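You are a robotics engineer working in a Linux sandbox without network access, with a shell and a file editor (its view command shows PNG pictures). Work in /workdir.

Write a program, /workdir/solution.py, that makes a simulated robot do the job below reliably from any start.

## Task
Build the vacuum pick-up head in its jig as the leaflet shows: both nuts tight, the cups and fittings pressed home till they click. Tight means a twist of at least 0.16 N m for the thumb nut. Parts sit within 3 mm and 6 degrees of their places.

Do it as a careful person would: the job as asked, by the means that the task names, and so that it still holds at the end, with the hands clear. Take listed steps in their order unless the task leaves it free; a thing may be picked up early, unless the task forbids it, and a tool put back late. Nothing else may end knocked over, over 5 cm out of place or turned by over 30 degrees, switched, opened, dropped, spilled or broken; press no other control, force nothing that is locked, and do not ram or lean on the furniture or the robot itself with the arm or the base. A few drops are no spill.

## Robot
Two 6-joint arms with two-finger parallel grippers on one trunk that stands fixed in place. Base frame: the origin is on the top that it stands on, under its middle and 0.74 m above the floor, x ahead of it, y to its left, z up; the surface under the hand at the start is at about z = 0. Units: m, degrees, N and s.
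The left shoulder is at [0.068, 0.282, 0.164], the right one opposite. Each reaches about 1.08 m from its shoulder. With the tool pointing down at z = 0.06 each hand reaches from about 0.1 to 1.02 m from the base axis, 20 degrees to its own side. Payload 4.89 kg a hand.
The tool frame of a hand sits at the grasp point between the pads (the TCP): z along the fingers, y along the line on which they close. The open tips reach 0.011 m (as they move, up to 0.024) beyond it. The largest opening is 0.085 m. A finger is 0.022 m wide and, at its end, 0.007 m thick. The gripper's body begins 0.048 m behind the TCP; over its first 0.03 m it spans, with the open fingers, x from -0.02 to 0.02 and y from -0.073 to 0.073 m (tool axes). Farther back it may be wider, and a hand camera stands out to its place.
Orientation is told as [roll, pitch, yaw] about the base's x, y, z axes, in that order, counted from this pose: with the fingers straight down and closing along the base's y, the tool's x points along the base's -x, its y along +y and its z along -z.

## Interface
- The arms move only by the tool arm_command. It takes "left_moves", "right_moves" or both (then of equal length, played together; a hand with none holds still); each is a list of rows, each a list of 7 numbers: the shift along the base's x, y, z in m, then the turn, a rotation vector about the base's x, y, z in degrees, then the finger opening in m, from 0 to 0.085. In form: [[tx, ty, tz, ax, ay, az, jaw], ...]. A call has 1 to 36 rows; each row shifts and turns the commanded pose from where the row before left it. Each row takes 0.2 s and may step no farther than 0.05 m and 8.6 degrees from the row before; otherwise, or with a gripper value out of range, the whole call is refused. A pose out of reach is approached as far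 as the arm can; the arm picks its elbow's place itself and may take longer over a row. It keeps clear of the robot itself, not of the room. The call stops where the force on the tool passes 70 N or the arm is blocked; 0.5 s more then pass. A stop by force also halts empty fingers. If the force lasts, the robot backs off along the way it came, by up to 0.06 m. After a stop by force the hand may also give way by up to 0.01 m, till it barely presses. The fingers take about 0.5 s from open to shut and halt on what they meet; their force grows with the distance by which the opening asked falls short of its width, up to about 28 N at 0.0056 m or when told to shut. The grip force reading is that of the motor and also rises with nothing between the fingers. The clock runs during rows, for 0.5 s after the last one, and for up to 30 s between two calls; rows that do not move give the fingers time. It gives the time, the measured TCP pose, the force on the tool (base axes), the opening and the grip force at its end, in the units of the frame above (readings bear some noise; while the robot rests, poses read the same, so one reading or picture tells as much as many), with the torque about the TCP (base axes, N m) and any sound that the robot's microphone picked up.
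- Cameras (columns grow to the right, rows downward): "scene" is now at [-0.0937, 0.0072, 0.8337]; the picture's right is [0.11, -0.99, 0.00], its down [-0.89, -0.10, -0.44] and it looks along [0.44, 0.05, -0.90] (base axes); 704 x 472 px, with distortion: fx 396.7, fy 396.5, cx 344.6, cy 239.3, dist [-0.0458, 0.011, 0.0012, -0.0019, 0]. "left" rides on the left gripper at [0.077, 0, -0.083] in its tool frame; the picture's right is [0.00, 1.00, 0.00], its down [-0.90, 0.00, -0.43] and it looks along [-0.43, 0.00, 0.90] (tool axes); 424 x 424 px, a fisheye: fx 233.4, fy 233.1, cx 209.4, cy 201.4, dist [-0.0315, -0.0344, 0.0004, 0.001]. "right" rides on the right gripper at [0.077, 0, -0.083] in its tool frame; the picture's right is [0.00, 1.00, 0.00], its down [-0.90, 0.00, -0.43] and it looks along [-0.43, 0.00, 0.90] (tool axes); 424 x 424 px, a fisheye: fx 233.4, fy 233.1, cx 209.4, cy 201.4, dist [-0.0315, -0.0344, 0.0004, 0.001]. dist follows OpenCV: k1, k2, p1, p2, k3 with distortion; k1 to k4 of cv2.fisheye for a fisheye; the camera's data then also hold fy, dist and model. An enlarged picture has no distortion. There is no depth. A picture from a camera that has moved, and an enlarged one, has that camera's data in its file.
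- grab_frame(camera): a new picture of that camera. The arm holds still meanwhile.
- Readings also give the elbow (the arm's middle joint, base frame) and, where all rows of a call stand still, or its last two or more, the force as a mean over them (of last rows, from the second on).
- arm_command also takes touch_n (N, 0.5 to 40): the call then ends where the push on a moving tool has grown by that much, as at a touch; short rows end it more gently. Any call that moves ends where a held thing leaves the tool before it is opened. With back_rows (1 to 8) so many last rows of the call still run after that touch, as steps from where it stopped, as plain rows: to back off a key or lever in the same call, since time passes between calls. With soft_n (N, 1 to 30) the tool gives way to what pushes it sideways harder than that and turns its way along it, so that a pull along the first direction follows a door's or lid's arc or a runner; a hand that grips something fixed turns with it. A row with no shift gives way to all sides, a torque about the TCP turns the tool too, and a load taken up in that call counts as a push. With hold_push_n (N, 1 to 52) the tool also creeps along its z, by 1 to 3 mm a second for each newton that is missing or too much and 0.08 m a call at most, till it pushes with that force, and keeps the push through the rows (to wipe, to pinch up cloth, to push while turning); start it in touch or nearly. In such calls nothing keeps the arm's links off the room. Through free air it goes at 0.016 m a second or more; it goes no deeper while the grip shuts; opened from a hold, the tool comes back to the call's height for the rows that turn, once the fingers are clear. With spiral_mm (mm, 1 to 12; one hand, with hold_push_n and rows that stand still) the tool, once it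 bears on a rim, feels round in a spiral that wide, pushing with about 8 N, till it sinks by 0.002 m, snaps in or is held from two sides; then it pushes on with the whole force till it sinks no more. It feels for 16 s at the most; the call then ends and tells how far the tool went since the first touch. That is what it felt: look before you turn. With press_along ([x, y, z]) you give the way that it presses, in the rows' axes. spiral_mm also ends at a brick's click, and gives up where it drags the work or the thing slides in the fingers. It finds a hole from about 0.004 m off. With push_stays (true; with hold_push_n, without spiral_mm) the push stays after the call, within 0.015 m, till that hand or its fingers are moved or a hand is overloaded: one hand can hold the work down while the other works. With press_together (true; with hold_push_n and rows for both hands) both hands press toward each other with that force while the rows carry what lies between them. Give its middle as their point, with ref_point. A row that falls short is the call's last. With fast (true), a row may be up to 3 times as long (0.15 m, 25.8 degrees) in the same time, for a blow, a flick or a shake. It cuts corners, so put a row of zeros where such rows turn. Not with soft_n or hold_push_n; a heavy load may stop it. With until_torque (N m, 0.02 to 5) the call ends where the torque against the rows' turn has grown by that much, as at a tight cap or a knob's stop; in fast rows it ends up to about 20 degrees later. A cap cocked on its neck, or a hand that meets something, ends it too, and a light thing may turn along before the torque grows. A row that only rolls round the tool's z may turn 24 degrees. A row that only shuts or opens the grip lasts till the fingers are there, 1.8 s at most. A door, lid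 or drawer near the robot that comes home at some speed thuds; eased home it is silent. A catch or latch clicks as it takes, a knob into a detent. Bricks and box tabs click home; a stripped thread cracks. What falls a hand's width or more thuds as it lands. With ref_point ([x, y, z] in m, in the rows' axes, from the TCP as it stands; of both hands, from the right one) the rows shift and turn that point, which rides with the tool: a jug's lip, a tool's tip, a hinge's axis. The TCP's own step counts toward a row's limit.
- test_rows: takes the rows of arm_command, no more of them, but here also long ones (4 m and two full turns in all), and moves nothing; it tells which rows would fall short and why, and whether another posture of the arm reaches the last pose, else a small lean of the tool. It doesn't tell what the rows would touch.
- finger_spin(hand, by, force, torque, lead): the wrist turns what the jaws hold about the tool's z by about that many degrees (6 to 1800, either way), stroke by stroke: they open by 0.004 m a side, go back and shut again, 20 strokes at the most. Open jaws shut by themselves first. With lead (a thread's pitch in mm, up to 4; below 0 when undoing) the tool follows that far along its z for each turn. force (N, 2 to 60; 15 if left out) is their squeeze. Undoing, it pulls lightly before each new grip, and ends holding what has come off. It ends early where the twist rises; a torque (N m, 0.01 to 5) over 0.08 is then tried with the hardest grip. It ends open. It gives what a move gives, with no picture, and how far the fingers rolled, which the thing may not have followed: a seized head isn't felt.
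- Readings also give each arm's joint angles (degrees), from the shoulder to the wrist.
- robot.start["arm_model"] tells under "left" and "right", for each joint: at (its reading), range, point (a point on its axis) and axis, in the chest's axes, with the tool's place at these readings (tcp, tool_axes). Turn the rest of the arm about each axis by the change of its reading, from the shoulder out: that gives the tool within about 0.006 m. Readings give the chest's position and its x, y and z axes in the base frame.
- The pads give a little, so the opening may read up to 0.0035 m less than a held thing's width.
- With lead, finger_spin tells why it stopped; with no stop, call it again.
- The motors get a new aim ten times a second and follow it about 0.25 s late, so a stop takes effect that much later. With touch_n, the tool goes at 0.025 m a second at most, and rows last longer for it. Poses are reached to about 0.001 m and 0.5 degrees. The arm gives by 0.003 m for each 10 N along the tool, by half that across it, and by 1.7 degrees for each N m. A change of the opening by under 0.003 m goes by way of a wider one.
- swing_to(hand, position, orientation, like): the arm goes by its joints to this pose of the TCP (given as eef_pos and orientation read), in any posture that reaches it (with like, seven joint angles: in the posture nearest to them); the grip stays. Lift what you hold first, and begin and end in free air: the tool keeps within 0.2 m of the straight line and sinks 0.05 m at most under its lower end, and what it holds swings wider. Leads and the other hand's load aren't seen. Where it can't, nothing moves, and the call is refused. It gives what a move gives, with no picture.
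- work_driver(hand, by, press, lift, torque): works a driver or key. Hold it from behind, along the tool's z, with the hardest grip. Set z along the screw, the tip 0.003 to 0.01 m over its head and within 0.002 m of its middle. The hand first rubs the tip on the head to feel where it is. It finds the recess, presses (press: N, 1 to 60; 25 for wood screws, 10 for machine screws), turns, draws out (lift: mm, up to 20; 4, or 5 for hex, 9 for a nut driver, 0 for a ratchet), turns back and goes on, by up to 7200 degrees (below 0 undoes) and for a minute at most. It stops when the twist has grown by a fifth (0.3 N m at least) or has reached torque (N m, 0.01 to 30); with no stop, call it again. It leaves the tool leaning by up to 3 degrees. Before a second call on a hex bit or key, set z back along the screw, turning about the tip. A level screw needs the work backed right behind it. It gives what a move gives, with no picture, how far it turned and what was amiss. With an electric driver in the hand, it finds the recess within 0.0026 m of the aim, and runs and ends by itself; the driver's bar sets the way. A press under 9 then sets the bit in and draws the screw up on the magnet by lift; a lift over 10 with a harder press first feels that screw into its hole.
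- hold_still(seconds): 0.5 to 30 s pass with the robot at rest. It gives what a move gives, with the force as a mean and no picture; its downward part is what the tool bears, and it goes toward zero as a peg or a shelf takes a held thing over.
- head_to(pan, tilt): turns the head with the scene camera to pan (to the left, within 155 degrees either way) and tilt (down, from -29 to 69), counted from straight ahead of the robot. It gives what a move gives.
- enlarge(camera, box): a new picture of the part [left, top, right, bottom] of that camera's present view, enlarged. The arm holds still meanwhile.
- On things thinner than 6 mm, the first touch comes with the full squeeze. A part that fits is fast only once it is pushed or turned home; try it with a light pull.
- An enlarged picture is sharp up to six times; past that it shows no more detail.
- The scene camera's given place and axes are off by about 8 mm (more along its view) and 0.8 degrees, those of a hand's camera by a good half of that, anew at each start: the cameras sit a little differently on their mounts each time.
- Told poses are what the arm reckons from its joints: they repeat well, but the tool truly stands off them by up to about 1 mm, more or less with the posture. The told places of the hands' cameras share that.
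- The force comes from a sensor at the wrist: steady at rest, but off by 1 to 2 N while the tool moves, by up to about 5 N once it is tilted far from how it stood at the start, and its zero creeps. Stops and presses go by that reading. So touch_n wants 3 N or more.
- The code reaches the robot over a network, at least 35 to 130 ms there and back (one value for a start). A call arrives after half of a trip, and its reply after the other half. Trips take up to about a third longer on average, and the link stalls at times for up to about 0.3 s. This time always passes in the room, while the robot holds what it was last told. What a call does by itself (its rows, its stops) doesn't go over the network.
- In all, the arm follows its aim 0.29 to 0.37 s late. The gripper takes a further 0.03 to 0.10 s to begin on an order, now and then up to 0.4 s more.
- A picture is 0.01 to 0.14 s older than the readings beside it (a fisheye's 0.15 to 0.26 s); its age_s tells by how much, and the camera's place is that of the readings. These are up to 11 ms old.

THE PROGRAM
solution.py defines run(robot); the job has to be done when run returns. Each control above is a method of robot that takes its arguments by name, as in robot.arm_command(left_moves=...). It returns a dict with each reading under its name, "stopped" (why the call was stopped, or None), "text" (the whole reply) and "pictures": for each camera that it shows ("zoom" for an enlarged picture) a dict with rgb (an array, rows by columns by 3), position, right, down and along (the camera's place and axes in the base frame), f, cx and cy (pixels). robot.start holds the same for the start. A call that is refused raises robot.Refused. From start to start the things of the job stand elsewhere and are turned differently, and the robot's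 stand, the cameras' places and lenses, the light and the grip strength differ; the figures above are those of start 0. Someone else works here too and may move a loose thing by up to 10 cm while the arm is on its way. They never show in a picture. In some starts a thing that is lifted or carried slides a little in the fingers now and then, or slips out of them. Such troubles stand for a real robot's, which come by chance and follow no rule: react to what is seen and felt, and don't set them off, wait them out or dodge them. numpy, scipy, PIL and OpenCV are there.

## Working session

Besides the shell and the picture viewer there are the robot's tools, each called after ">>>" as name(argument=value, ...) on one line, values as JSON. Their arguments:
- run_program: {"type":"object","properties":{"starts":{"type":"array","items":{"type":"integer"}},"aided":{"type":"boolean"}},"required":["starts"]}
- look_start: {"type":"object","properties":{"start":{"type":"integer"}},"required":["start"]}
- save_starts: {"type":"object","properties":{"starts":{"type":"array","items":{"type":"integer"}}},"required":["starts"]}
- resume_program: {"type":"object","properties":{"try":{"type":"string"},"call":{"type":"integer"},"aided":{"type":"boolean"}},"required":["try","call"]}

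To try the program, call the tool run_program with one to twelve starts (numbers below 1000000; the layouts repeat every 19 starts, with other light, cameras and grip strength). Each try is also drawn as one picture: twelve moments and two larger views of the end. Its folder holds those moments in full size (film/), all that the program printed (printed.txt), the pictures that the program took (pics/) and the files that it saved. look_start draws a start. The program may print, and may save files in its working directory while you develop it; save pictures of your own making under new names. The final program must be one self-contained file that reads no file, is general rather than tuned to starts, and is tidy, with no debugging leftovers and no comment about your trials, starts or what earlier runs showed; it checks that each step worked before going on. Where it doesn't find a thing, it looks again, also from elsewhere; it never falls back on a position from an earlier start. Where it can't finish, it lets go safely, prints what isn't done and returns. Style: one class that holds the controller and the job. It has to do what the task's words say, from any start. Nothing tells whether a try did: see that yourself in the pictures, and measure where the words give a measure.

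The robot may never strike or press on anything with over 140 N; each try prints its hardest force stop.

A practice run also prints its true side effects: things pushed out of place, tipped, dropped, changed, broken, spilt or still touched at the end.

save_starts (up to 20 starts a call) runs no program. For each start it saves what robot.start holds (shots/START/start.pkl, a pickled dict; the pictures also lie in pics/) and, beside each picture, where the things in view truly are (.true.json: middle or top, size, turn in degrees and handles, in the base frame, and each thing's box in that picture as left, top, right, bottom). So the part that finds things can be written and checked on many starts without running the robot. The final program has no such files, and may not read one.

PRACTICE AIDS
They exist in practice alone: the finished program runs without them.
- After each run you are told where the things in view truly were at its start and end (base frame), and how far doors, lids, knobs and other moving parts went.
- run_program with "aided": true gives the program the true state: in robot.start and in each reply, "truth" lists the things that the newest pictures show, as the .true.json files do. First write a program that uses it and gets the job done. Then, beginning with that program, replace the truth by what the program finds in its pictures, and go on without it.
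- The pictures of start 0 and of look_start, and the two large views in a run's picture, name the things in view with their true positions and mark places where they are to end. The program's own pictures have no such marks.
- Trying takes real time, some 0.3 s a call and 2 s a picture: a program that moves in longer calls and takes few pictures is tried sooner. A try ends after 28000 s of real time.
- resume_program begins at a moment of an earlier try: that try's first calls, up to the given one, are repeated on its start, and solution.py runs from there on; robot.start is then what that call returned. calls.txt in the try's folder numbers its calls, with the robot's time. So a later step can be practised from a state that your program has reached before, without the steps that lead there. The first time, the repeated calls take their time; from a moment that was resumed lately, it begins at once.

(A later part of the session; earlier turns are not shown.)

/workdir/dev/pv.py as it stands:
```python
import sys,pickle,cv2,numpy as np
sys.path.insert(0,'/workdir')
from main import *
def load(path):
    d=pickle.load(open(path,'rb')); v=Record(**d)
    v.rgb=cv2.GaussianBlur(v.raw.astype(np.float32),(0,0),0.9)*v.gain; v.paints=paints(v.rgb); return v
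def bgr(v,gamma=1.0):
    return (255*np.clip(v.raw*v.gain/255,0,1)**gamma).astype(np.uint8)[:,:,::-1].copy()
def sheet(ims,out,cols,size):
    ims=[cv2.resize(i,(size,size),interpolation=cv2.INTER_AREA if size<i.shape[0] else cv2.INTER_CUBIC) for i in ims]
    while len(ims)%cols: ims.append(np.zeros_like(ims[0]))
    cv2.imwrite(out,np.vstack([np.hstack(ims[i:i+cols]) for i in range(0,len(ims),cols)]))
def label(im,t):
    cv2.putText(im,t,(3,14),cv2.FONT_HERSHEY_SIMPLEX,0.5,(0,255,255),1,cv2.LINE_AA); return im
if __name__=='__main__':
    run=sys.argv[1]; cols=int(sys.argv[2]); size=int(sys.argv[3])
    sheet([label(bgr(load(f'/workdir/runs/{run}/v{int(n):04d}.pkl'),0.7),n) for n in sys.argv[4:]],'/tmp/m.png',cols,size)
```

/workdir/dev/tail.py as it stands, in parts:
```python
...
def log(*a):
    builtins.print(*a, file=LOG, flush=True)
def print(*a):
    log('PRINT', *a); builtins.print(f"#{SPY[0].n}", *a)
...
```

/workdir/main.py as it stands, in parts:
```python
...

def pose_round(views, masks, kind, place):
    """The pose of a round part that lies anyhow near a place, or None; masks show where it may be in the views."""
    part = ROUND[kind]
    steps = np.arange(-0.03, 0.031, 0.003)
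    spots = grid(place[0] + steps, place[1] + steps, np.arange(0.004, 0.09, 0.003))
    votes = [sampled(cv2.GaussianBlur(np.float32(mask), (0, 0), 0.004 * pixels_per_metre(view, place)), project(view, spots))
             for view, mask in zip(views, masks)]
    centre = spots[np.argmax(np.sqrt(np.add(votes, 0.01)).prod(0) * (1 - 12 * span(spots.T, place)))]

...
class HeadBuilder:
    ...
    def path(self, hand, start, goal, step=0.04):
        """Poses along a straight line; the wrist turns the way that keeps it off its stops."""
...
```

```bash
cd /workdir && cat > dev/brief.py <<'EOF'
import sys,re
# brief.py RUN [from [to]] : the recovery episodes only
L=open(f'/workdir/runs/{sys.argv[1]}/log.txt').read().split('\n')
lo=int(sys.argv[2]) if len(sys.argv)>2 else 0; hi=int(sys.argv[3]) if len(sys.argv)>3 else 9999
n=0; on=False
for l in L:
    m=re.match(r'#(\d+) ',l)
    if m: n=int(m.group(1))
    if l.startswith('PRINT'): on=True
    if on and lo<=n<=hi and (l.startswith(('PRINT','== set_down','== feel_for','== head','REFUSED','Trace')) or 'PLAN' in l or 'pose_round' in l):
        l=re.sub(r'ypr\[\s*(\S+)\s+(\S+)\s+\S+\s*\]',r'y\1',l); l=re.sub(r' cpu \S+','',l); l=re.sub(r'v\[(\d+),.*?\]',r'v\1',l)
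        print(n,l.strip()[:150])
    if 'SITS' in l and 'True' in l and on and not rec: on=False; print(n,'   ok')
    if l.startswith('== recount'): rec=True
    if l.startswith('== seat_'): rec=False
EOF
python3 dev/brief.py 015_start17;  python3 dev/brief.py 015_start18
```

```text
91 PRINT buffer: it slipped out of the fingers
105 pose_round v100 buffer near [213. 238.  20.] -> [212.7 237.9 13.9] y177.8 lean 0
107 PLAN buffer at [212.7 237.9 13.9] y177.8: right yaw -2 pitch 0 rest 0 final True open 26.0 cost -144
121    ok
162 PRINT buffer: DROPPED at [240. 254.  61.]
176 pose_round v171 buffer near [220. 179.  20.] -> [218.1 188.2 6.6] y-69.6 lean 90
178 PLAN buffer at [218.1 188.2 6.6] y-69.6: right yaw -70 pitch 0 rest 0 final False open 19.0 cost 220
182 == set_down
200 pose_round v195 buffer near [356. 178.  20.] -> [353.0 174.4 7.3] y52.1 lean 90
202 PLAN buffer at [353.0 174.4 7.3] y52.1: right yaw 52 pitch 0 rest 0 final False open 26.0 cost 189
206 == set_down
224 pose_round v219 buffer near [357. 178.  20.] -> [353.9 175.2 7.2] y51.8 lean 90
226 PLAN buffer at [353.9 175.2 7.2] y51.8: right yaw 52 pitch 0 rest 0 final False open 26.0 cost 189
230 == set_down
248 pose_round v243 buffer near [358. 177.  20.] -> [365.5 186.4 6.6] y-128.2 lean 90
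250 PLAN buffer at [365.5 186.4 6.6] y-128.2: right yaw 52 pitch -28 rest 62 final False open 26.0 cost 58
254 == set_down
266 PRINT buffer: the right hand did not get to its goal (out of reach)
267 PRINT buffer: the right hand did not get to its goal (out of reach)
269 PRINT buffer: the right hand did not get to its goal (out of reach)
281 pose_round v276 buffer near [359. 137.  20.] -> [361.0 140.2 -0.2] y-4.7 lean 0
283 PLAN buffer at [361.0 140.2 -0.2] y-4.7: right yaw -5 pitch 0 rest 0 final True open 26.0 cost -144
297    ok
343 PRINT stem: DROPPED at [239. 337.  75.]
355 pose_round v350 stem near [239. 337.  20.] -> [239.1 337.0 13.9] y-3.3 lean 0
357 PLAN stem at [239.1 337.0 13.9] y-3.3: right yaw -3 pitch 0 rest 0 final True open 20.0 cost -144
371    ok
383 PRINT stem: DROPPED at [226.  -6.  76.]
395 pose_round v390 stem near [232.  -2.  20.] -> [226.9 -5.1 33.8] y-171.4 lean 0
397 PLAN stem at [226.9 -5.1 33.8] y-171.4: right yaw -81 pitch 0 rest 0 final True open 20.0 cost -136
410 == feel_for_hole
413    ok
446 PRINT nut: DROPPED at [224. 134.  75.]
458 pose_round v453 nut near [230. 145.  20.] -> [224.5 135.3 46.1] y-135.4 lean 0
460 PLAN nut at [224.5 135.3 46.1] y-135.4: right yaw 30 pitch 0 rest 0 final True open 34.0 cost -141
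474    ok
558 PRINT fitting: DROPPED at [ 194. -241.   75.]
568 pose_round v563 fitting near [ 197. -246.   20.] -> [195.2 -243.1 5.7] y48.8 lean 0
570 PLAN fitting at [195.2 -243.1 5.7] y48.8: left yaw 19 pitch 0 rest 0 final True open 28.0 cost -142
585    ok
597 PRINT sensor: DROPPED at [249.  -2.  76.]
607 pose_round v602 sensor near [255.  -0.  20.] -> [249.3 -1.7 34.0] y-28.1 lean 0
609 PLAN sensor at [249.3 -1.7 34.0] y-28.1: left yaw 2 pitch 0 rest 0 final True open 30.0 cost -144
624    ok
636 PRINT silencer: DROPPED at [ 221. -204.   79.]
646 pose_round v641 silencer near [ 222. -208.   20.] -> [221.3 -203.8 5.6] y132.9 lean 0
648 PLAN silencer at [221.3 -203.8 5.6] y132.9: left yaw -17 pitch 0 rest 0 final True open 27.6 cost -142
662    ok
674 PRINT cup: DROPPED at [203. -27.  81.]
684 pose_round v679 cup near [ 78. -64.  20.] -> [82.7 -76.6 11.5] y-51.3 lean 95
687 PLAN cup at [82.7 -76.6 11.5] y-51.3: left yaw 129 pitch 0 rest -5 final False open 32.5 cost 194
691 == set_down
695 PRINT cup: it slipped out of the fingers
705 pose_round v700 cup near [ 305. -195.   20.] -> [297.7 -206.3 9.8] y-140.1 lean 90
707 PLAN cup at [297.7 -206.3 9.8] y-140.1: left yaw -140 pitch -33 rest 57 final False open 32.5 cost 25
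711 == set_down
723 PRINT cup: the left hand did not get to its goal (out of reach)
724 PRINT cup: the left hand did not get to its goal (out of reach)
725 PRINT cup: the left hand did not get to its goal (out of reach)
726 PRINT cup: the left hand did not get to its goal (out of reach)
727 PRINT cup: the left hand did not get to its goal (out of reach)
737 pose_round v732 cup near [ 339. -181.   20.] -> [339.4 -182.1 -1.1] y42.8 lean 0
739 PLAN cup at [339.4 -182.1 -1.1] y42.8: left yaw -2 pitch 0 rest 0 final True open 32.5 cost -144
754    ok
783 PRINT cup: DROPPED at [ 126. -250.   92.]
793 pose_round v788 cup near [ 125. -253.   20.] -> [126.4 -250.6 9.6] y-119.6 lean 0
795 PLAN cup at [126.4 -250.6 9.6] y-119.6: left yaw -105 pitch 0 rest 0 final True open 32.5 cost -137
809    ok
828 PRINT The pick-up head is built.
166 PRINT stem: DROPPED at [237. 121.  76.]
178 pose_round v173 stem near [301. 162.  20.] -> [314.7 153.2 8.2] y-60.4 lean 98
180 PLAN stem at [314.7 153.2 8.2] y-60.4: right yaw 30 pitch 0 rest 0 final False open 47.8 cost 374
184 == set_down
187 PRINT stem: it slipped out of the fingers
201 pose_round v196 stem near [331. 119.  20.] -> [323.6 135.1 8.3] y119.2 lean 97
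203 PLAN stem at [323.6 135.1 8.3] y119.2: right yaw 119 pitch -33 rest 64 final False open 20.0 cost 49
207 == set_down
225 pose_round v220 stem near [358.  56.  20.] -> [359.4 58.6 0.7] y167.7 lean 0
227 PLAN stem at [359.4 58.6 0.7] y167.7: right yaw 3 pitch 0 rest 0 final True open 20.0 cost -144
241    ok
334 PRINT nut: DROPPED at [254.  -3.  75.]
346 pose_round v341 nut near [260.   3.  20.] -> [254.3 -3.2 34.5] y-113.5 lean 0
348 PLAN nut at [254.3 -3.2 34.5] y-113.5: right yaw 7 pitch 0 rest 0 final True open 34.0 cost -83
369    ok
410 PRINT fitting: DROPPED at [ 205. -146.   75.]
420 pose_round v415 fitting near [ 214. -117.   20.] -> [206.5 -142.7 7.1] y68.2 lean 90
422 PLAN fitting at [206.5 -142.7 7.1] y68.2: left yaw -112 pitch -28 rest 62 final False open 28.0 cost 22
426 == set_down
430 PRINT fitting: it slipped out of the fingers
442 pose_round v437 fitting near [329. -40.  20.] -> [345.6 -61.8 7.7] y-52.3 lean 91
444 PLAN fitting at [345.6 -61.8 7.7] y-52.3: left yaw -52 pitch -28 rest 63 final False open 28.0 cost 16
448 == set_down
466 pose_round v461 fitting near [361. -61.  20.] -> [360.6 -60.3 -0.3] y176.1 lean 0
468 PLAN fitting at [360.6 -60.3 -0.3] y176.1: left yaw 26 pitch 0 rest 0 final True open 28.0 cost -141
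482    ok
494 PRINT fitting: DROPPED at [ 215. -179.   75.]
504 pose_round v499 fitting near [ 217. -181.   20.] -> [215.6 -178.7 5.6] y56.1 lean 0
506 PLAN fitting at [215.6 -178.7 5.6] y56.1: left yaw 26 pitch 0 rest 0 final True open 28.0 cost -141
520    ok
551 PRINT silencer: DROPPED at [241. -63.  78.]
561 pose_round v556 silencer near [388. -56.  20.] -> [369.9 -71.2 7.8] y-154. lean 91
563 PLAN silencer at [369.9 -71.2 7.8] y-154.: left yaw -154 pitch -33 rest 58 final False open 27.6 cost 27
567 == set_down
585 pose_round v580 silencer near [402. -62.  20.] -> [400.3 -60.5 -0.2] y130.9 lean 0
587 PLAN silencer at [400.3 -60.5 -0.2] y130.9: left yaw -19 pitch 0 rest 0 final True open 27.6 cost -142
601    ok
630 PRINT cup: DROPPED at [ 168. -131.   91.]
640 pose_round v635 cup near [ 171. -117.   20.] -> [168.6 -129.4 10.1] y67.1 lean 90
642 PLAN cup at [168.6 -129.4 10.1] y67.1: left yaw -113 pitch -28 rest 62 final False open 32.5 cost 52
646 == set_down
664 pose_round v659 cup near [359. -59.  20.] -> [360.4 -60.0 -0.7] y130. lean 0
666 PLAN cup at [360.4 -60.0 -0.7] y130.: left yaw -5 pitch 0 rest 0 final True open 32.5 cost -143
680    ok
692 PRINT cup: DROPPED at [201. -50.  91.]
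702 pose_round v697 cup near [155. -42.  20.] -> [155.0 -44.2 22.6] y-32.5 lean 180
704 PLAN cup at [155.0 -44.2 22.6] y-32.5: left yaw 180 pitch -33 rest 57 final False open 32.5 cost 269
708 PRINT cup: the fingers did not close on it
720 pose_round v715 cup near [156. -98.  20.] -> [151.8 -100.5 21.7] y8.6 lean 180
722 PLAN cup at [151.8 -100.5 21.7] y8.6: left yaw 90 pitch -28 rest 62 final False open 32.5 cost 309
727 == set_down
750 pose_round v745 cup near [357. -62.  20.] -> [360.5 -74.5 10.1] y98.1 lean 90
752 PLAN cup at [360.5 -74.5 10.1] y98.1: left yaw -82 pitch -33 rest 57 final False open 32.5 cost 19
756 == set_down
774 pose_round v769 cup near [360. -59.  20.] -> [360.4 -59.8 -0.7] y144.6 lean 0
776 PLAN cup at [360.4 -59.8 -0.7] y144.6: left yaw -5 pitch 0 rest 0 final True open 32.5 cost -143
790    ok
802 PRINT cup: DROPPED at [ 148. -207.   91.]
812 pose_round v807 cup near [ 148. -210.   20.] -> [147.5 -207.3 13.4] y150.1 lean 0
814 PLAN cup at [147.5 -207.3 13.4] y150.1: left yaw 0 pitch 0 rest 0 final True open 32.5 cost -144
828    ok
830 PRINT The pick-up head is built.
```

```bash
cd /workdir && ls runs/015_start14/v04[3-5]*.pkl runs/015_start15/v04[78]*.pkl runs/015_start18/v0{17,69,70}*.pkl | xargs -n1 basename | tr '\n' ' '; sed -n '/^#703/,/^#709/p' runs/015_start18/log.txt | cut -c1-180; python3 -c "
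import sys; sys.path.insert(0,'dev')
from pv import *
L=[('015_start14',445),('015_start14',450),('015_start15',486),('015_start18',173),('015_start18',697),('015_start14',435)]
import glob
ims=[]
for r,n in L:
    f=min(glob.glob(f'runs/{r}/v0*.pkl'),key=lambda f:abs(int(f[-8:-4])-n)); ims.append(label(bgr(load(f),0.8),r[4:]+' '+f[-8:-4]))
sheet(ims,'/tmp/m.png',3,520)"
```

```text
v0431.pkl v0434.pkl v0444.pkl v0450.pkl v0451.pkl v0452.pkl v0457.pkl v0472.pkl v0475.pkl v0485.pkl v0170.pkl v0173.pkl v0176.pkl v0179.pkl v0694.pkl v0697.pkl v0700.pkl v0703.pkl 
```

View /tmp/m.png

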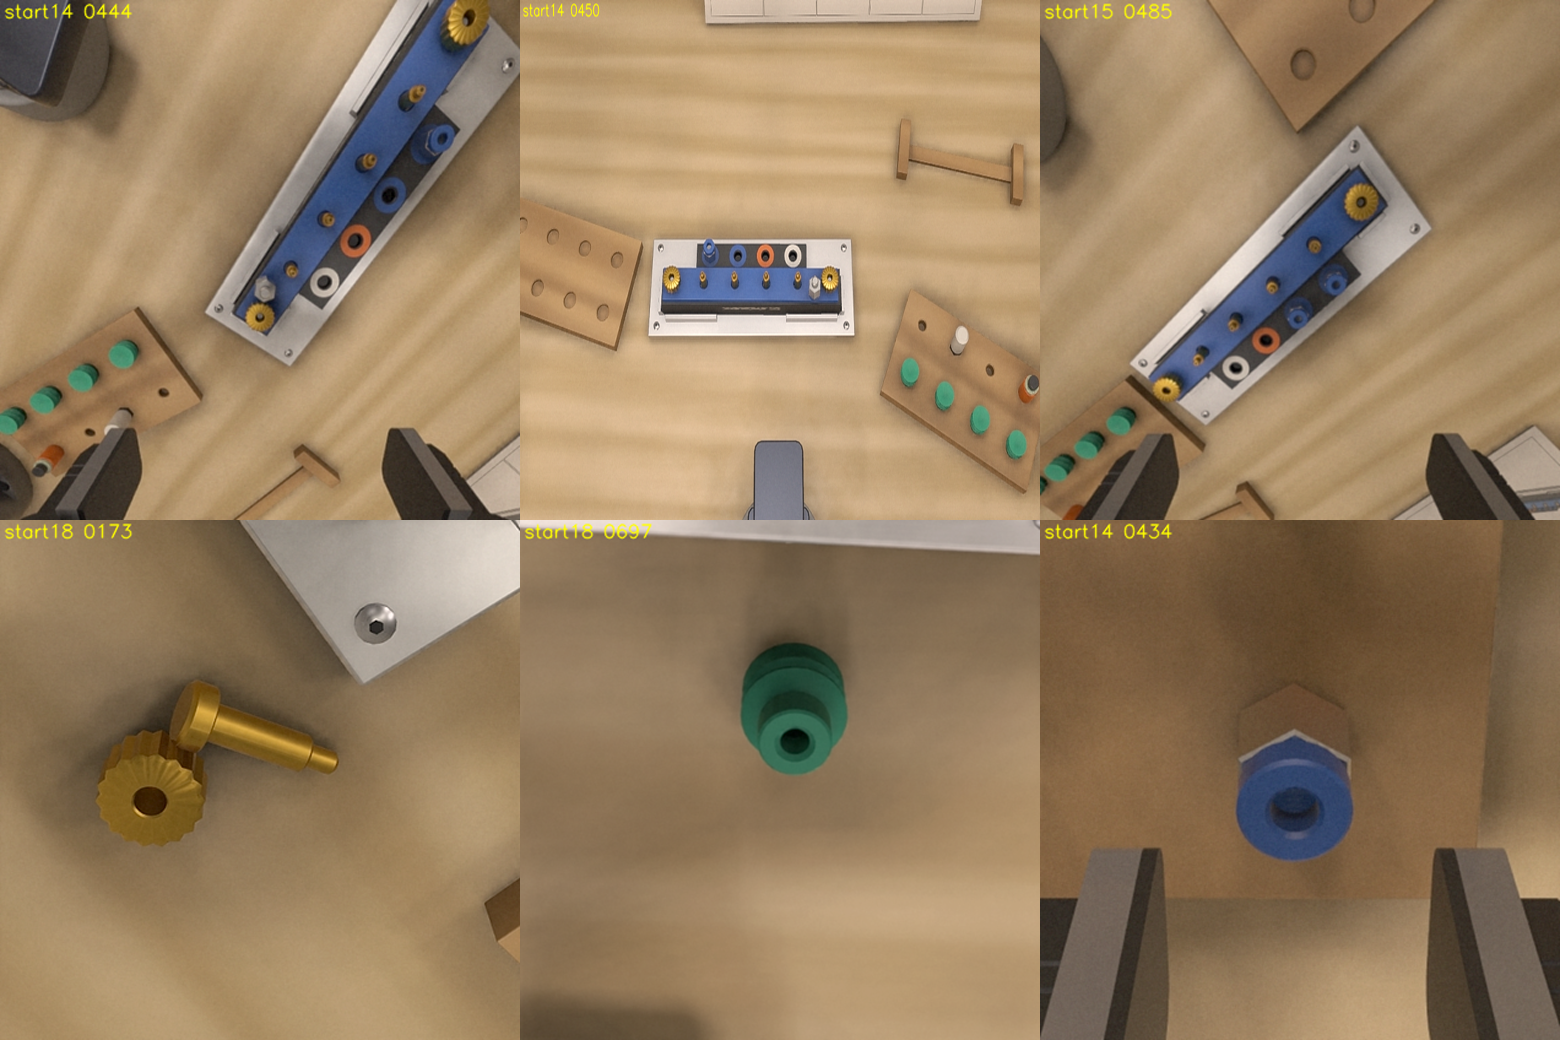

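```bash
cd /workdir && awk '/pose_round v\[697/{c=1} c{print; if(++n>9) exit}' runs/015_start18/log.txt | cut -c1-200; python3 dev/brief.py 015_start7 | head -60; python3 dev/brief.py 015_start15 | head -40; python3 dev/brief.py 015_start14 0 440;  python3 dev/brief.py 015_start16 0 299
```

```text
   pose_round v[697, 700, 703] cup near [155. -42.  20.] -> [155.0 -44.2 22.6] ypr[-32.5   0.  180. ] lean 180 cpu 1.8
#704 test every row is in reach
   PLAN cup at [155.0 -44.2 22.6] ypr[-32.5   0.  180. ]: left yaw 180 pitch -33 rest 57 final False open 32.5 cost 269 cpu 0.1
#705 t1486.1 arm_ l n20 j32  -> [166.4, -44.3, 68.7] [-0.3, -32.9, -179.8] F[0.0, 0.9, 1.0] M[-0.17, -0.09, 0.05] w31.9 g0.0 
#706 t1487.5 arm_ l n3 j32  -> [167.5, -44.2, 65.4] [0.3, -32.9, 179.9] F[-0.2, 0.4, 0.8] M[-0.12, -0.08, 0.02] w31.9 g0.1 
#707 t1490.8 arm_ l n13 j32 {'touch_n': 6} -> [167.7, -44.4, 27.5] [-0.3, -32.9, -179.8] F[-0.1, 0.7, 1.2] M[-0.14, -0.12, 0.06] w31.9 g0.0 
#708 t1491.9 arm_ l n1 j0  -> [167.7, -44.4, 27.5] [-0.3, -32.9, -179.8] F[-0.1, 0.6, 1.2] M[-0.13, -0.12, 0.05] w0.0 g21.0 
PRINT cup: the fingers did not close on it
== get_clear
#709 t1493.1 arm_ l n1 j5  -> [167.7, -44.4, 27.5] [-0.3, -32.9, -179.8] F[-0.1, 1.0, 1.2] M[-0.19, -0.13, 0.06] w6.1 g0.1 
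50 PRINT manifold: DROPPED at [252.  64.  86.]
75 PLAN buffer at [109.0 143.3 10.0] y87.7: right yaw -122 pitch 0 rest 0 final True open 26.0 cost -139
90    ok
102 PRINT buffer: DROPPED at [188. 114.  59.]
116 pose_round v111 buffer near [193. 106.  20.] -> [193.5 106.7 9.4] y-93.9 lean 0
118 PLAN buffer at [193.5 106.7 9.4] y-93.9: right yaw -4 pitch 0 rest 0 final True open 26.0 cost -78
130 == feel_for_hole
133    ok
181 PRINT stem: DROPPED at [173. 169.  60.]
195 pose_round v190 stem near [173. 170.  20.] -> [173.4 169.8 15.0] y-150.3 lean 0
197 PLAN stem at [173.4 169.8 15.0] y-150.3: right yaw 30 pitch 0 rest 0 final True open 20.0 cost -141
211    ok
223 PRINT stem: DROPPED at [227.  54.  75.]
235 pose_round v230 stem near [219.  72.  20.] -> [218.2 81.6 42.9] y76.5 lean 98
237 PLAN stem at [218.2 81.6 42.9] y76.5: right yaw 77 pitch -33 rest 65 final False open 20.0 cost 45
241 == set_down
251 PRINT stem: the right hand did not get to its goal (out of reach)
263 pose_round v258 stem near [217. 112.  20.] -> [226.0 93.8 39.4] y90. lean 90
265 PLAN stem at [226.0 93.8 39.4] y90.: right yaw -90 pitch -28 rest 62 final False open 20.0 cost 76
269 == set_down
282 PRINT stem: the right hand did not get to its goal (out of reach)
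294 pose_round v289 stem near [361. 110.  20.] -> [362.3 127.7 8.2] y90.6 lean 98
296 PLAN stem at [362.3 127.7 8.2] y90.6: right yaw 91 pitch -33 rest 65 final False open 20.0 cost 46
300 == set_down
309 PRINT stem: the right hand did not get to its goal (out of reach)
321 pose_round v316 stem near [420. 224.  20.] -> [437.9 238.7 8.6] y33.1 lean 97
323 PLAN stem at [437.9 238.7 8.6] y33.1: right yaw 33 pitch -33 rest 64 final False open 20.0 cost 17
327 == set_down
367 PRINT stem: the right hand did not get to its goal (out of reach)
379 pose_round v374 stem near [321. 191.  20.] -> [303.2 194.5 8.8] y178.8 lean 98
381 PLAN stem at [303.2 194.5 8.8] y178.8: right yaw 179 pitch -33 rest 65 final False open 20.0 cost 31
385 == set_down
411 PRINT stem: the right hand did not get to its goal (out of reach)
423 pose_round v418 stem near [382. 136.  20.] -> [383.7 138.9 1.0] y-140.3 lean 0
425 PLAN stem at [383.7 138.9 1.0] y-140.3: right yaw -5 pitch 0 rest 0 final True open 20.0 cost -143
439    ok
626 PRINT fitting: DROPPED at [254.  30.  75.]
636 pose_round v631 fitting near [261.  23.  20.] -> [254.3 30.3 34.5] y-170.6 lean 0
638 PLAN fitting at [254.3 30.3 34.5] y-170.6: left yaw -21 pitch 0 rest 0 final True open 28.0 cost -142
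652    ok
664 PRINT sensor: DROPPED at [ 243. -102.   75.]
674 pose_round v669 sensor near [ 267. -116.   20.] -> [267.3 -99.8 9.7] y96.5 lean 92
676 PLAN sensor at [267.3 -99.8 9.7] y96.5: left yaw 96 pitch -33 rest 59 final False open 30.0 cost 21
680 == set_down
690 PRINT sensor: the left hand did not get to its goal (out of reach)
691 PRINT sensor: the left hand did not get to its goal (out of reach)
692 PRINT sensor: the left hand did not get to its goal (out of reach)
693 PRINT sensor: the left hand did not get to its goal (out of reach)
694 PRINT sensor: the left hand did not get to its goal (out of reach)
695 PRINT sensor: the left hand did not get to its goal (out of reach)
696 PRINT sensor: the left hand did not get to its goal (out of reach)
697 PRINT Not in place: 1 sensor, 1 silencer, 4 cup.
108 PRINT buffer: DROPPED at [ 96. 259.  59.]
122 pose_round v117 buffer near [100. 256.  20.] -> [93.2 258.6 15.8] y-13.7 lean 61
124 PLAN buffer at [93.2 258.6 15.8] y-13.7: right yaw 166 pitch 0 rest 61 final False open 26.0 cost 79
128 == set_down
173 PRINT buffer: the right hand did not get to its goal (out of reach)
185 pose_round v180 buffer near [378. 136.  20.] -> [379.6 138.9 0.3] y79.7 lean 0
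187 PLAN buffer at [379.6 138.9 0.3] y79.7: right yaw 5 pitch 0 rest 0 final True open 26.0 cost -144
201    ok
213 PRINT buffer: DROPPED at [128. 148.  60.]
227 pose_round v222 buffer near [128. 147.  20.] -> [128.5 147.6 14.4] y13.5 lean 0
229 PLAN buffer at [128.5 147.6 14.4] y13.5: right yaw 43 pitch 0 rest 0 final True open 26.0 cost -140
241 == feel_for_hole
244    ok
273 PRINT stem: DROPPED at [155. 144.  76.]
285 pose_round v280 stem near [155. 145.  20.] -> [155.3 144.3 14.0] y78.5 lean 0
287 PLAN stem at [155.3 144.3 14.0] y78.5: right yaw 4 pitch 0 rest 0 final True open 20.0 cost -144
301    ok
313 PRINT stem: DROPPED at [153. 238.  76.]
325 pose_round v320 stem near [153. 237.  20.] -> [152.8 237.4 13.8] y170.7 lean 0
327 PLAN stem at [152.8 237.4 13.8] y170.7: right yaw 6 pitch 0 rest 0 final True open 20.0 cost -143
339 == feel_for_hole
342    ok
483 PRINT fitting: DROPPED at [253.  53.  75.]
484 == head_views
496 PRINT fitting: the right hand did not get to its goal (out of reach)
497 == head_views
509 PRINT fitting: the right hand did not get to its goal (out of reach)
510 == head_views
522 PRINT fitting: the right hand did not get to its goal (out of reach)
523 == head_views
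535 PRINT fitting: the right hand did not get to its goal (out of reach)
536 == head_views
548 PRINT fitting: the right hand did not get to its goal (out of reach)
549 == head_views
561 PRINT fitting: the right hand did not get to its goal (out of reach)
562 == head_views
574 PRINT fitting: the right hand did not get to its goal (out of reach)
575 PRINT Not in place: 1 fitting, 1 sensor, 1 silencer, 4 cup.
140 PRINT stem: DROPPED at [226.  95.  60.]
154 pose_round v149 stem near [219.  96.  20.] -> [230.0 95.1 35.4] y-174.8 lean 81
156 PLAN stem at [230.0 95.1 35.4] y-174.8: right yaw 5 pitch -33 rest 48 final False open 20.0 cost 39
160 == set_down
178 pose_round v173 stem near [358.  98.  20.] -> [360.4 100.6 -0.3] y-121.8 lean 0
180 PLAN stem at [360.4 100.6 -0.3] y-121.8: right yaw -2 pitch 0 rest 0 final True open 20.0 cost -144
194    ok
279 PRINT nut: DROPPED at [321.   8.  75.]
291 pose_round v286 nut near [294. -11.  20.] -> [295.7 -9.5 14.5] y2.7 lean 180
293 PLAN nut at [295.7 -9.5 14.5] y2.7: right yaw 180 pitch -33 rest 57 final False open 34.0 cost 271
297 == set_down
315 pose_round v310 nut near [399. -20.  20.] -> [402.7 -12.5 10.5] y75.9 lean 91
317 PLAN nut at [402.7 -12.5 10.5] y75.9: right yaw 76 pitch -28 rest 63 final False open 34.0 cost 31
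321 == set_down
339 pose_round v334 nut near [399. -21.  20.] -> [400.7 -19.4 -0.6] y-147.9 lean 0
341 PLAN nut at [400.7 -19.4 -0.6] y-147.9: right yaw 2 pitch 0 rest 0 final True open 34.0 cost -144
362    ok
50 PRINT manifold: DROPPED at [344. 164.  86.]
76 PLAN buffer at [232.0 290.6 10.0] y108.4: right yaw 3 pitch 0 rest 0 final True open 26.0 cost -144
79 PLAN buffer at [229.3 286.1 10.0] y108.4: right yaw 3 pitch 0 rest 0 final True open 26.0 cost -144
94    ok
272 PRINT nut: DROPPED at [246. 128.  75.]
284 pose_round v279 nut near [289. 133.  20.] -> [295.3 135.8 17.9] y0.1 lean 150
286 PLAN nut at [295.3 135.8 17.9] y0.1: right yaw 0 pitch 0 rest 60 final False open 34.0 cost 244
290 == set_down
299 PRINT nut: the right hand did not get to its goal (out of reach)
```

```bash
cd /workdir && awk '/PLAN stem at \[218.2/{c=1} c{print; if(++n>120) exit}' runs/015_start7/log.txt | grep -v -E "test every|board_outline|== (close|over|hunt|seat|get)|fit v" | cut -c1-175 | sed 's/ M\[[^]]*\]//' | head -64; python3 dev/pv.py 015_start7 4 390 230 233 258 261 289 316 374 418
```

```text
   PLAN stem at [218.2 81.6 42.9] ypr[ 76.5  82.2 180. ]: right yaw 77 pitch -33 rest 65 final False open 20.0 cost 45 cpu 0.1
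#238 t395.4 arm_ r n14 j20  -> [211.6, 55.8, 95.6] [0.3, -33.0, 76.4] F[-1.1, 0.0, -0.2] w20.3 g0.0 
#239 t396.7 arm_ r n3 j20  -> [212.6, 55.6, 92.7] [0.3, -33.0, 76.4] F[-1.6, 0.3, 0.4] w20.3 g0.1 
#240 t399.5 arm_ r n10 j20 {'touch_n': 6} -> [212.2, 57.4, 63.9] [-0.3, -33.0, 76.7] F[-1.8, -0.4, 0.1] w20.3 g0.0 
#241 t400.7 arm_ r n1 j0  -> [212.2, 57.4, 64.1] [-0.3, -33.1, 76.7] F[-1.0, 0.1, 0.9] w7.5 g40.1 
== set_down
#242 t402.2 arm_ r n4 j0  -> [212.2, 57.3, 75.6] [-0.3, -33.1, 76.7] F[-2.1, 0.0, -0.9] w7.5 g40.0 
#243 t403.6 arm_ r n3 j0  -> [212.2, 57.3, 93.3] [-0.3, -33.0, 76.7] F[-1.1, -0.1, -0.4] w7.5 g39.3 
#244 test right hand would fall short: row 4, 5, 6 (row 4: joint 3 at its end (1 is at the shoulder); short by 0.009 m a
#246 t409.1 arm_ r n23 j0  -> [360.0, 164.6, 46.9] [-0.8, 64.9, 88.9] F[0.9, 0.1, -2.3] w7.5 g39.9 
#247 t411.5 arm_ r n8 j0 {'touch_n': 4} -> [360.6, 165.2, 25.7] [0.4, 65.0, 90.0] F[0.7, -0.4, -1.7] w7.5 g39.6 
#248 t413.7 arm_ r n8 j0 {'touch_n': 4} -> [360.4, 164.7, 21.7] [0.5, 65.1, 90.0] F[0.1, -0.6, -0.4] w7.5 g40.2 stopped in row 8 (right hand): TOUCH
#249 t414.9 arm_ r n1 j18  -> [360.5, 164.7, 21.7] [0.4, 64.5, 90.0] F[0.8, -0.6, -2.6] w17.2 g0.0 
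#250 t416.9 arm_ r n6 j18  -> [360.6, 164.9, 66.6] [0.4, 64.5, 90.0] F[0.5, -0.3, -2.0] w17.2 g0.1 
#251 t418.2 arm_ r n23 j85  -> [359.9, 163.7, 147.3] [0.2, 64.4, 89.9] F[0.7, -0.3, -2.1] w84.8 g0.0  right hand out of reach, approached as far as the arm
KEYS {'right hand out of reach, approached as far as the arm can': 'row 3 (row 3: joint 3 at its end (1 is at the shoulder); short by 0.02 m and 0.0 degrees)'}
PRINT stem: the right hand did not get to its goal (out of reach)
== recount stem
#252 t424.2 arm_ r n26 j85  -> [227.6, 33.8, 133.0] [0.1, 0.5, -0.1] F[-0.1, 0.5, 0.1] w84.8 g0.1 
   SITS v253 ('stem', -0.06, 0) False 0.1
   SITS v253 ('stem', -0.02, 0) False 0.0
   SITS v253 ('stem', 0.02, 0) False 0.0
   SITS v253 ('stem', 0.06, 0) False 0.0
#254 t428.0 arm_ r n14 j85  -> [359.8, 139.4, 220.4] [-0.1, -0.4, 49.6] F[-1.0, -0.1, 0.1] w84.8 g0.0 
#257 t431.1 arm_ r n11 j85  -> [209.6, 99.2, 105.6] [-0.2, 0.1, 59.6] F[0.4, 0.0, -0.6] w84.8 g0.0 
#260 t434.6 arm_ r n13 j85  -> [201.8, 109.9, 106.8] [0.3, -0.1, 9.5] F[-0.1, -0.5, -0.2] w84.8 g0.0 
#263 t439.4 arm_ r n19 j85  -> [222.8, 98.4, 105.0] [-0.3, 0.0, 109.7] F[-0.5, 0.3, -0.3] w84.8 g0.1 
   pose_round v[258, 261, 264] stem near [217. 112.  20.] -> [226.0 93.8 39.4] ypr[90.  89.8 -0. ] lean 90 cpu 1.5
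   PLAN stem at [226.0 93.8 39.4] ypr[90.  89.8 -0. ]: right yaw -90 pitch -28 rest 62 final False open 20.0 cost 76 cpu 0.1
#266 t449.4 arm_ r n35 j20  -> [225.0, 121.5, 93.3] [0.1, -28.1, -89.8] F[1.1, 0.1, -0.3] w19.5 g0.1 
#267 t450.7 arm_ r n3 j20  -> [226.0, 121.1, 90.1] [0.1, -28.1, -90.3] F[0.1, -0.3, -0.7] w19.5 g0.1 
#268 t453.5 arm_ r n10 j20 {'touch_n': 6} -> [226.5, 121.3, 63.2] [0.1, -27.7, -89.8] F[0.7, -0.2, -1.3] w19.5 g0.1 
#269 t454.6 arm_ r n1 j0  -> [226.6, 121.3, 63.2] [0.1, -27.7, -89.8] F[0.7, 0.0, -0.9] w8.1 g39.7 
== set_down
#270 t456.2 arm_ r n4 j0  -> [226.5, 121.5, 75.1] [0.1, -27.7, -89.8] F[0.7, -0.8, -1.7] w8.1 g39.8 
#271 t457.6 arm_ r n3 j0  -> [226.2, 120.8, 91.3] [0.1, -27.7, -89.8] F[0.8, 0.0, -1.8] w8.1 g40.4 
#272 test right hand would fall short: row 7, 8 (row 7: joint 3 at its end (1 is at the shoulder); short by 0.005 m and 
#274 t465.8 arm_ r n36 j0  -> [355.6, 164.4, 119.8] [0.1, 59.2, 84.6] F[1.3, 0.3, -2.0] w8.1 g39.8 
#275 t468.0 arm_ r n7 j0  -> [358.8, 165.5, 59.5] [-0.5, 62.8, 89.6] F[0.7, 1.7, 20.3] w8.1 g39.7 
#276 t469.3 arm_ r n3 j0  -> [359.5, 163.4, 53.2] [0.4, 61.8, 90.0] F[0.2, 1.0, 20.5] w8.1 g40.2 
#277 t471.7 arm_ r n8 j0 {'touch_n': 4} -> [360.8, 163.2, 24.6] [0.6, 60.9, 90.0] F[0.8, -0.1, -0.9] w7.5 g39.7 
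#278 t472.6 arm_ r n1 j0  -> [361.7, 163.6, 21.2] [0.4, 61.2, 90.0] F[-0.3, 0.2, 9.7] w8.1 g39.5 
#279 t474.6 arm_ r n1 j18  -> [361.6, 163.6, 21.3] [0.4, 61.3, 89.9] F[0.9, -0.6, -1.6] w17.7 g0.0 
#280 t476.6 arm_ r n6 j18  -> [361.7, 162.4, 61.9] [0.4, 60.7, 89.9] F[0.4, -0.5, -2.6] w17.7 g0.1 
#281 t478.0 arm_ r n3 j18  -> [361.6, 163.7, 65.9] [0.4, 61.3, 89.9] F[1.2, -0.4, -2.1] w17.7 g0.1 
#282 t479.5 arm_ r n22 j85  -> [361.6, 163.3, 181.7] [0.4, 61.1, 90.0] F[0.9, -0.2, -2.4] w85.3 g0.1  right hand out of reach, approached as far as the a
PRINT stem: the right hand did not get to its goal (out of reach)
== recount stem
#283 t485.3 arm_ r n25 j85  -> [226.6, 33.5, 134.3] [-0.1, 0.0, -0.2] F[-0.3, -0.3, -0.1] w85.3 g0.0 
   SITS v284 ('stem', -0.06, 0) False 0.0
   SITS v284 ('stem', -0.02, 0) False 0.0
   SITS v284 ('stem', 0.02, 0) False 0.0
   SITS v284 ('stem', 0.06, 0) False 0.0
#285 t489.1 arm_ r n14 j85  -> [361.2, 139.9, 219.8] [0.2, 0.0, 49.3] F[-0.3, 0.1, -0.6] w85.3 g0.0 
#288 t492.0 arm_ r n10 j85  -> [351.0, 99.4, 106.1] [0.0, 0.4, 48.0] F[0.2, -0.5, 0.2] w85.3 g0.0 
#291 t495.5 arm_ r n13 j85  -> [345.9, 110.5, 106.0] [-0.4, -0.2, -2.2] F[0.0, 0.7, -0.4] w85.3 g0.1 
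#294 t500.2 arm_ r n19 j85  -> [363.4, 95.7, 106.1] [0.3, -0.2, 97.5] F[0.2, 0.3, -0.6] w85.3 g0.0 
   pose_round v[289, 292, 295] stem near [361. 110.  20.] -> [362.3 127.7 8.2] ypr[ 90.6  82.4 180. ] lean 98 cpu 1.4
   PLAN stem at [362.3 127.7 8.2] ypr[ 90.6  82.4 180. ]: right yaw 91 pitch -33 rest 65 final False open 20.0 cost 46 cpu 0.0
#297 t505.6 arm_ r n12 j20  -> [362.9, 100.7, 61.6] [-0.3, -32.8, 90.7] F[-0.9, 0.2, 0.1] w19.5 g0.1 
#298 t507.0 arm_ r n3 j20  -> [361.6, 101.8, 58.7] [0.3, -32.8, 90.4] F[-1.1, 0.1, 0.2] w19.5 g0.1 
#299 t509.9 arm_ r n11 j20 {'touch_n': 6} -> [362.9, 102.0, 28.4] [0.3, -33.3, 90.4] F[-1.7, -0.2, 0.4] w19.5 g0.0 
#300 t511.1 arm_ r n1 j0  -> [362.9, 102.0, 28.3] [-0.1, -33.3, 90.6] F[-1.3, -0.4, 0.4] w8.1 g39.7 
== set_down
```

View /tmp/m.png

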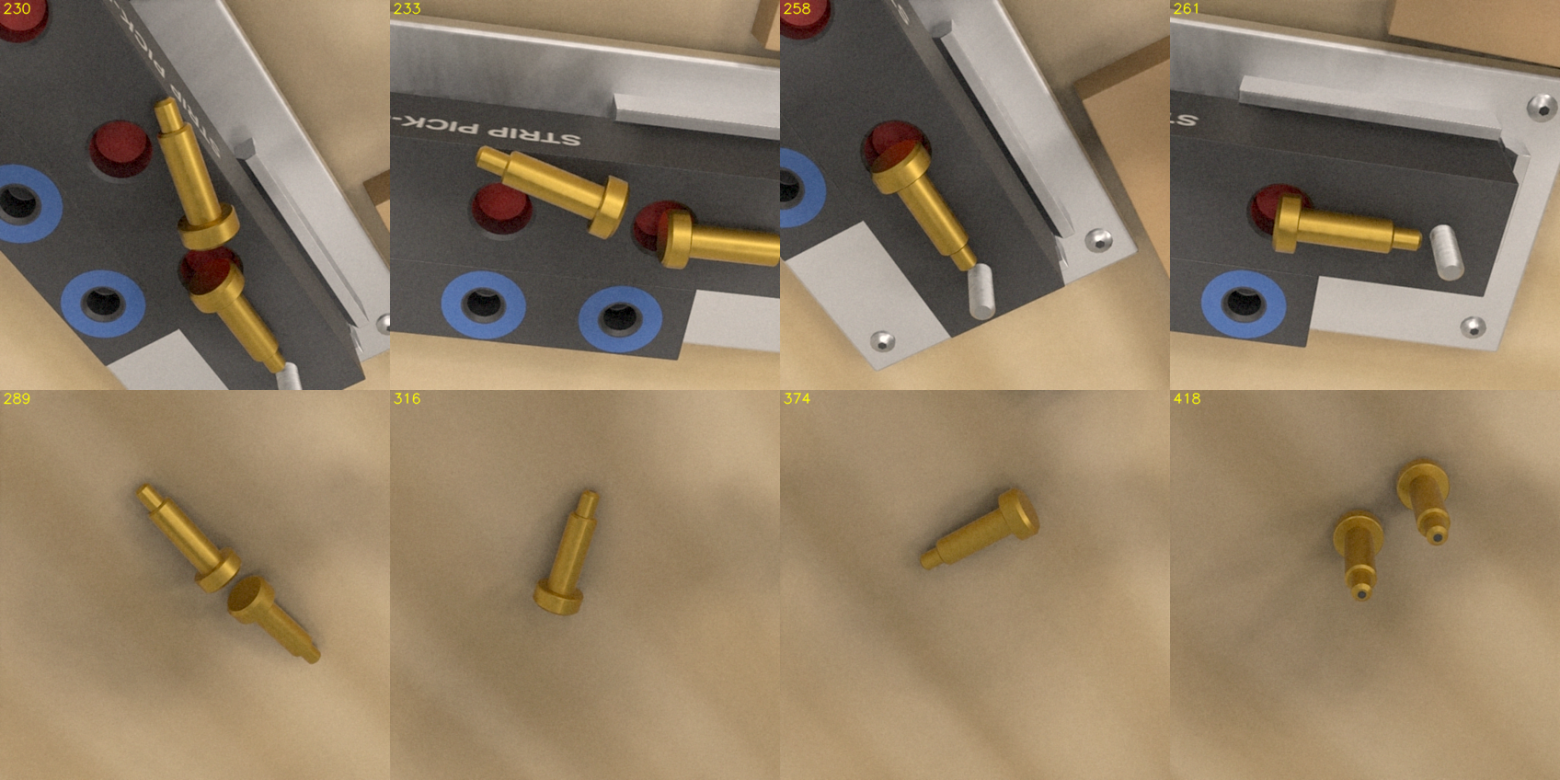

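```bash
cd /workdir && for r in 7 15 17; do grep -B9 -A2 "== feel_for_hole" runs/015_start$r/log.txt | grep -E "fit v|feel|#" | cut -c1-250 | sed 's/ M\[[^]]*\]//; s/stopped in row//' | tail -n +1 | awk '/outline share/||/TOUCH/||/spiral/' ; echo; done; python3 dev/stats.py 015
```

```text
   fit v[126] ring_outline share 0.61 pose [227.1 34.3 34.0] ypr[-90.1   0.    0. ] delta [-0.0 -0.3 0.0] ypr[0.2 0.  0. ]
   fit v[127] outline share 0.91 pose [227.0 53.9 54.2] ypr[-0.2  0.3  0.1] delta [-0.1 0.0 -0.0] ypr[-0.   0.4 -0. ]
#130 t214.8 arm_ r n4 j0 {'touch_n': 6} -> [226.3, 54.2, 69.2] [0.1, 0.1, 0.0] F[-0.7, 0.0, -0.5] w13.5 g39.5  4 (right hand): TOUCH
#131 t223.2 arm_ r n2 j0 {'hold_push_n': 8, 'spiral_mm': 4, 'press_along': [0, 0, -1]} -> [224.0, 54.6, 58.5] [0.6, -0.8, 0.7] F[1.0, -1.0, 0.4] w13.5 g39.6  2 (right hand): it sank and bears again, or is held from tw
   fit v[144] ring_outline share 0.47 pose [226.2 35.6 34.0] ypr[-90.1   0.    0. ] delta [-1.3 -0.9 0.0] ypr[-0.1  0.   0. ]
   fit v[145] outline share 0.84 pose [227.7 14.1 54.2] ypr[-0.3 -0.   0.1] delta [0.2 0.1 0.0] ypr[-0.   0.3  0. ]
#148 t246.6 arm_ r n3 j0 {'touch_n': 6} -> [227.0, 14.9, 63.0] [0.0, -0.3, -0.3] F[-0.5, 0.4, 0.1] w14.0 g40.4  3 (right hand): TOUCH
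#149 t252.9 arm_ r n2 j0 {'hold_push_n': 8, 'spiral_mm': 4, 'press_along': [0, 0, -1]} -> [227.3, 16.5, 58.7] [-0.8, 0.0, 1.0] F[-0.5, -0.4, 2.1] w14.0 g39.8  2 (right hand): it sank and bears again, or is held from t
   fit v[162] ring_outline share 0.73 pose [226.8 36.9 34.0] ypr[-89.8   0.    0. ] delta [-2.6 -0.3 0.0] ypr[0.3 0.  0. ]
   fit v[163] outline share 0.85 pose [226.0 -25.3 54.0] ypr[ 0.1  0.8 -0.1] delta [-0.1 0.1 0.0] ypr[0.  0.7 0. ]
#166 t281.3 arm_ r n4 j0 {'touch_n': 6} -> [227.6, -23.1, 63.0] [0.0, 0.2, 0.1] F[-0.5, -1.2, 0.2] w13.5 g40.0  4 (right hand): TOUCH
#167 t289.8 arm_ r n2 j0 {'hold_push_n': 8, 'spiral_mm': 4, 'press_along': [0, 0, -1]} -> [228.2, -25.5, 58.5] [0.0, 0.1, 1.3] F[-0.4, 0.4, 0.9] w13.5 g39.9  2 (right hand): it sank and bears again, or is held from 
   fit v[460] ring_outline share 0.75 pose [227.5 34.4 34.0] ypr[-90.2   0.    0. ] delta [-0.0 0.3 0.0] ypr[-0.  0.  0.]
   fit v[461] outline share 0.72 pose [227.0 55.0 54.3] ypr[ 0.  -0.7  0.2] delta [0.2 -0.0 0.0] ypr[ 0.  -0.5  0. ]
#464 t723.2 arm_ r n3 j0 {'touch_n': 6} -> [226.8, 54.9, 71.3] [-0.2, 0.0, -0.3] F[-0.6, -0.5, -0.9] w8.1 g39.6  3 (right hand): TOUCH
#465 t731.7 arm_ r n2 j0 {'hold_push_n': 8, 'spiral_mm': 4, 'press_along': [0, 0, -1]} -> [224.2, 56.2, 67.3] [-0.4, -0.7, -0.4] F[0.8, 0.1, 1.2] w8.1 g39.8  2 (right hand): it sank and bears again, or is held from 
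   fit v[478] ring_outline share 0.56 pose [226.1 36.6 34.0] ypr[-90.1   0.    0. ] delta [-2.2 -1.4 0.0] ypr[0.1 0.  0. ]
   fit v[479] outline share 0.69 pose [227.7 14.1 54.4] ypr[-0.4  0.   0.2] delta [0.9 -0.0 0.0] ypr[ 0.   0.3 -0. ]
#482 t756.5 arm_ r n3 j0 {'touch_n': 6} -> [226.3, 16.0, 68.6] [0.1, -0.2, -0.4] F[-1.0, -1.1, -0.3] w8.1 g39.5  3 (right hand): TOUCH
#483 t763.6 arm_ r n2 j0 {'hold_push_n': 8, 'spiral_mm': 4, 'press_along': [0, 0, -1]} -> [227.3, 13.2, 65.0] [1.4, 0.0, 0.2] F[-1.3, 1.6, 0.4] w8.1 g39.8  2 (right hand): it sank and bears again, or is held from two
   fit v[496] ring_outline share 0.65 pose [227.5 36.2 34.0] ypr[-90.   0.   0.] delta [0.4 1.4 0.0] ypr[0.1 0.  0. ]
   fit v[497] outline share 0.67 pose [225.9 -22.7 53.9] ypr[ 0.1  0.2 -0.2] delta [0.6 0.1 0.0] ypr[-0.   0.1  0. ]
#500 t791.2 arm_ r n3 j0 {'touch_n': 6} -> [227.4, -23.6, 70.7] [0.1, 0.2, 0.1] F[-0.5, -1.2, -0.4] w8.1 g40.0  3 (right hand): TOUCH
#501 t795.3 arm_ r n2 j0 {'hold_push_n': 8, 'spiral_mm': 4, 'press_along': [0, 0, -1]} -> [226.7, -24.5, 65.2] [-0.3, 0.2, 0.1] F[0.0, -0.4, 1.1] w8.1 g39.8  2 (right hand): it sank and bears again, or is held from t

   fit v[237] ring_outline share 0.77 pose [225.2 33.9 34.0] ypr[-90.   0.   0.] delta [0.1 -0.1 0.0] ypr[0.1 0.  0. ]
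   fit v[238] outline share 0.88 pose [225.8 -25.7 53.6] ypr[ 0.2 -0.3  0.1] delta [0.8 0.1 -0.0] ypr[ 0.  -0.3 -0. ]
#241 t320.5 arm_ r n4 j0 {'touch_n': 6} -> [225.2, -25.5, 65.1] [0.2, 0.0, 0.1] F[-0.6, 0.4, 1.4] w13.9 g34.7  4 (right hand): TOUCH
#242 t323.1 arm_ r n2 j0 {'hold_push_n': 8, 'spiral_mm': 4, 'press_along': [0, 0, -1]} -> [224.2, -26.0, 57.8] [-0.2, 0.0, 0.1] F[-0.2, -0.8, 1.8] w13.9 g35.1  2 (right hand): it sank and bears again, or is held from 
   fit v[335] ring_outline share 0.76 pose [225.7 34.1 34.0] ypr[-89.9   0.    0. ] delta [-0.2 -0.2 0.0] ypr[0. 0. 0.]
   fit v[336] outline share 0.71 pose [226.9 13.3 54.5] ypr[ 0.   0.  -0.2] delta [0.8 0.2 0.0] ypr[ 0. -0.  0.]
#339 t467.9 arm_ r n3 j0 {'touch_n': 6} -> [225.8, 14.1, 67.9] [-0.1, 0.0, 0.1] F[-0.7, 0.1, -0.3] w8.2 g34.9  3 (right hand): TOUCH
#340 t475.3 arm_ r n2 j0 {'hold_push_n': 8, 'spiral_mm': 4, 'press_along': [0, 0, -1]} -> [225.5, 12.8, 63.7] [1.2, -0.4, 0.1] F[-0.2, 1.5, 1.0] w8.2 g34.6  2 (right hand): it sank and bears again, or is held from 

   fit v[406] ring_outline share 0.79 pose [225.1 34.7 34.0] ypr[-90.   0.   0.] delta [0.5 -0.0 0.0] ypr[0.1 0.  0. ]
   fit v[407] outline share 0.66 pose [225.8 -25.9 54.1] ypr[-0.2 -0.8 -0.1] delta [0.7 0.0 0.0] ypr[-0.  -0.5 -0. ]
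#410 t634.9 arm_ r n3 j0 {'touch_n': 6} -> [226.1, -25.4, 70.3] [-0.1, -0.1, -0.2] F[-0.1, 0.5, -0.9] w7.9 g43.7  3 (right hand): TOUCH
#411 t642.0 arm_ r n2 j0 {'hold_push_n': 8, 'spiral_mm': 4, 'press_along': [0, 0, -1]} -> [224.1, -25.8, 65.9] [0.7, -0.9, -0.2] F[-0.5, 0.6, 1.1] w7.9 g43.5  2 (right hand): it sank and bears again, or is held fr

held: share dx dy pitch
  buffer    24 min [ 0.8 -1.   0.  -0.4] med [0.87 0.   0.1  0.15] max [0.94 0.8  0.4  0.7 ]
  stem      25 min [ 0.66 -0.6  -0.1  -1.3 ] med [ 0.7  0.5  0.  -0.3] max [0.78 1.2  0.4  1.1 ]
  nut        9 min [ 0.6 -0.9 -0.1 -1.3] med [0.66 0.3  0.1  0.6 ] max [0.72 1.   0.4  1.7 ]
  fitting    8 min [ 0.63 -1.5  -0.3  -0.  ] med [ 0.67 -0.2   0.1   0.4 ] max [0.74 0.5  0.2  0.5 ]
  sensor     2 min [ 0.62 -0.7   0.    0.3 ] med [ 0.64 -0.3   0.1   0.35] max [0.66 0.1  0.2  0.4 ]
  silencer   2 min [ 0.65  0.2   0.   -2.2 ] med [ 0.67  0.3   0.05 -1.7 ] max [ 0.69  0.4   0.1  -1.2 ]
  cup        8 min [ 0.53  0.2   0.1  -2.  ] med [ 0.64  0.6   0.15 -1.1 ] max [0.71 1.   0.2  0.4 ]
sits: share overlap dz
  buffer    39 min [1. 0.] med [1. 0.] max [1.   0.01]
  stem      35 min [ 0.62  0.53 -2.8 ] med [ 0.81  0.83 -0.9 ] max [0.85 0.87 0.5 ]
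  nut       10 min [ 0.52  0.65 -0.5 ] med [0.56 0.74 0.3 ] max [0.6  0.77 1.8 ]
  fitting    8 min [ 0.67  0.67 -0.6 ] med [0.7  0.71 0.25] max [0.71 0.74 0.6 ]
  sensor     2 min [ 0.81  0.64 -0.7 ] med [ 0.82  0.66 -0.3 ] max [0.84 0.67 0.1 ]
  silencer   2 min [ 0.8   0.79 -0.  ] med [0.81 0.79 0.  ] max [ 0.82  0.79 -0.  ]
  cup        8 min [0.71 0.91 0.2 ] med [0.78 0.93 0.8 ] max [0.8  0.95 0.9 ]
fetch: score share shift
  buffer    31 min [0.92 0.78 0.2 ] med [0.96 0.83 1.84] max [0.98 0.9  6.77]
  stem      28 min [0.85 0.7  0.28] med [0.9  0.81 1.53] max [0.92 0.86 8.25]
  nut       12 min [0.94 0.64 0.2 ] med [0.95 0.72 1.37] max [0.96 0.76 4.82]
  fitting   12 min [0.85 0.58 0.22] med [0.92 0.62 2.46] max [0.93 0.66 4.84]
  sensor     3 min [0.87 0.74 1.12] med [0.89 0.75 1.32] max [0.9  0.77 1.84]
  silencer   2 min [0.97 0.91 0.86] med [0.97 0.94 1.1 ] max [0.97 0.96 1.35]
  cup        8 min [0.93 0.78 0.3 ] med [0.94 0.83 1.02] max [0.95 0.88 3.36]
```

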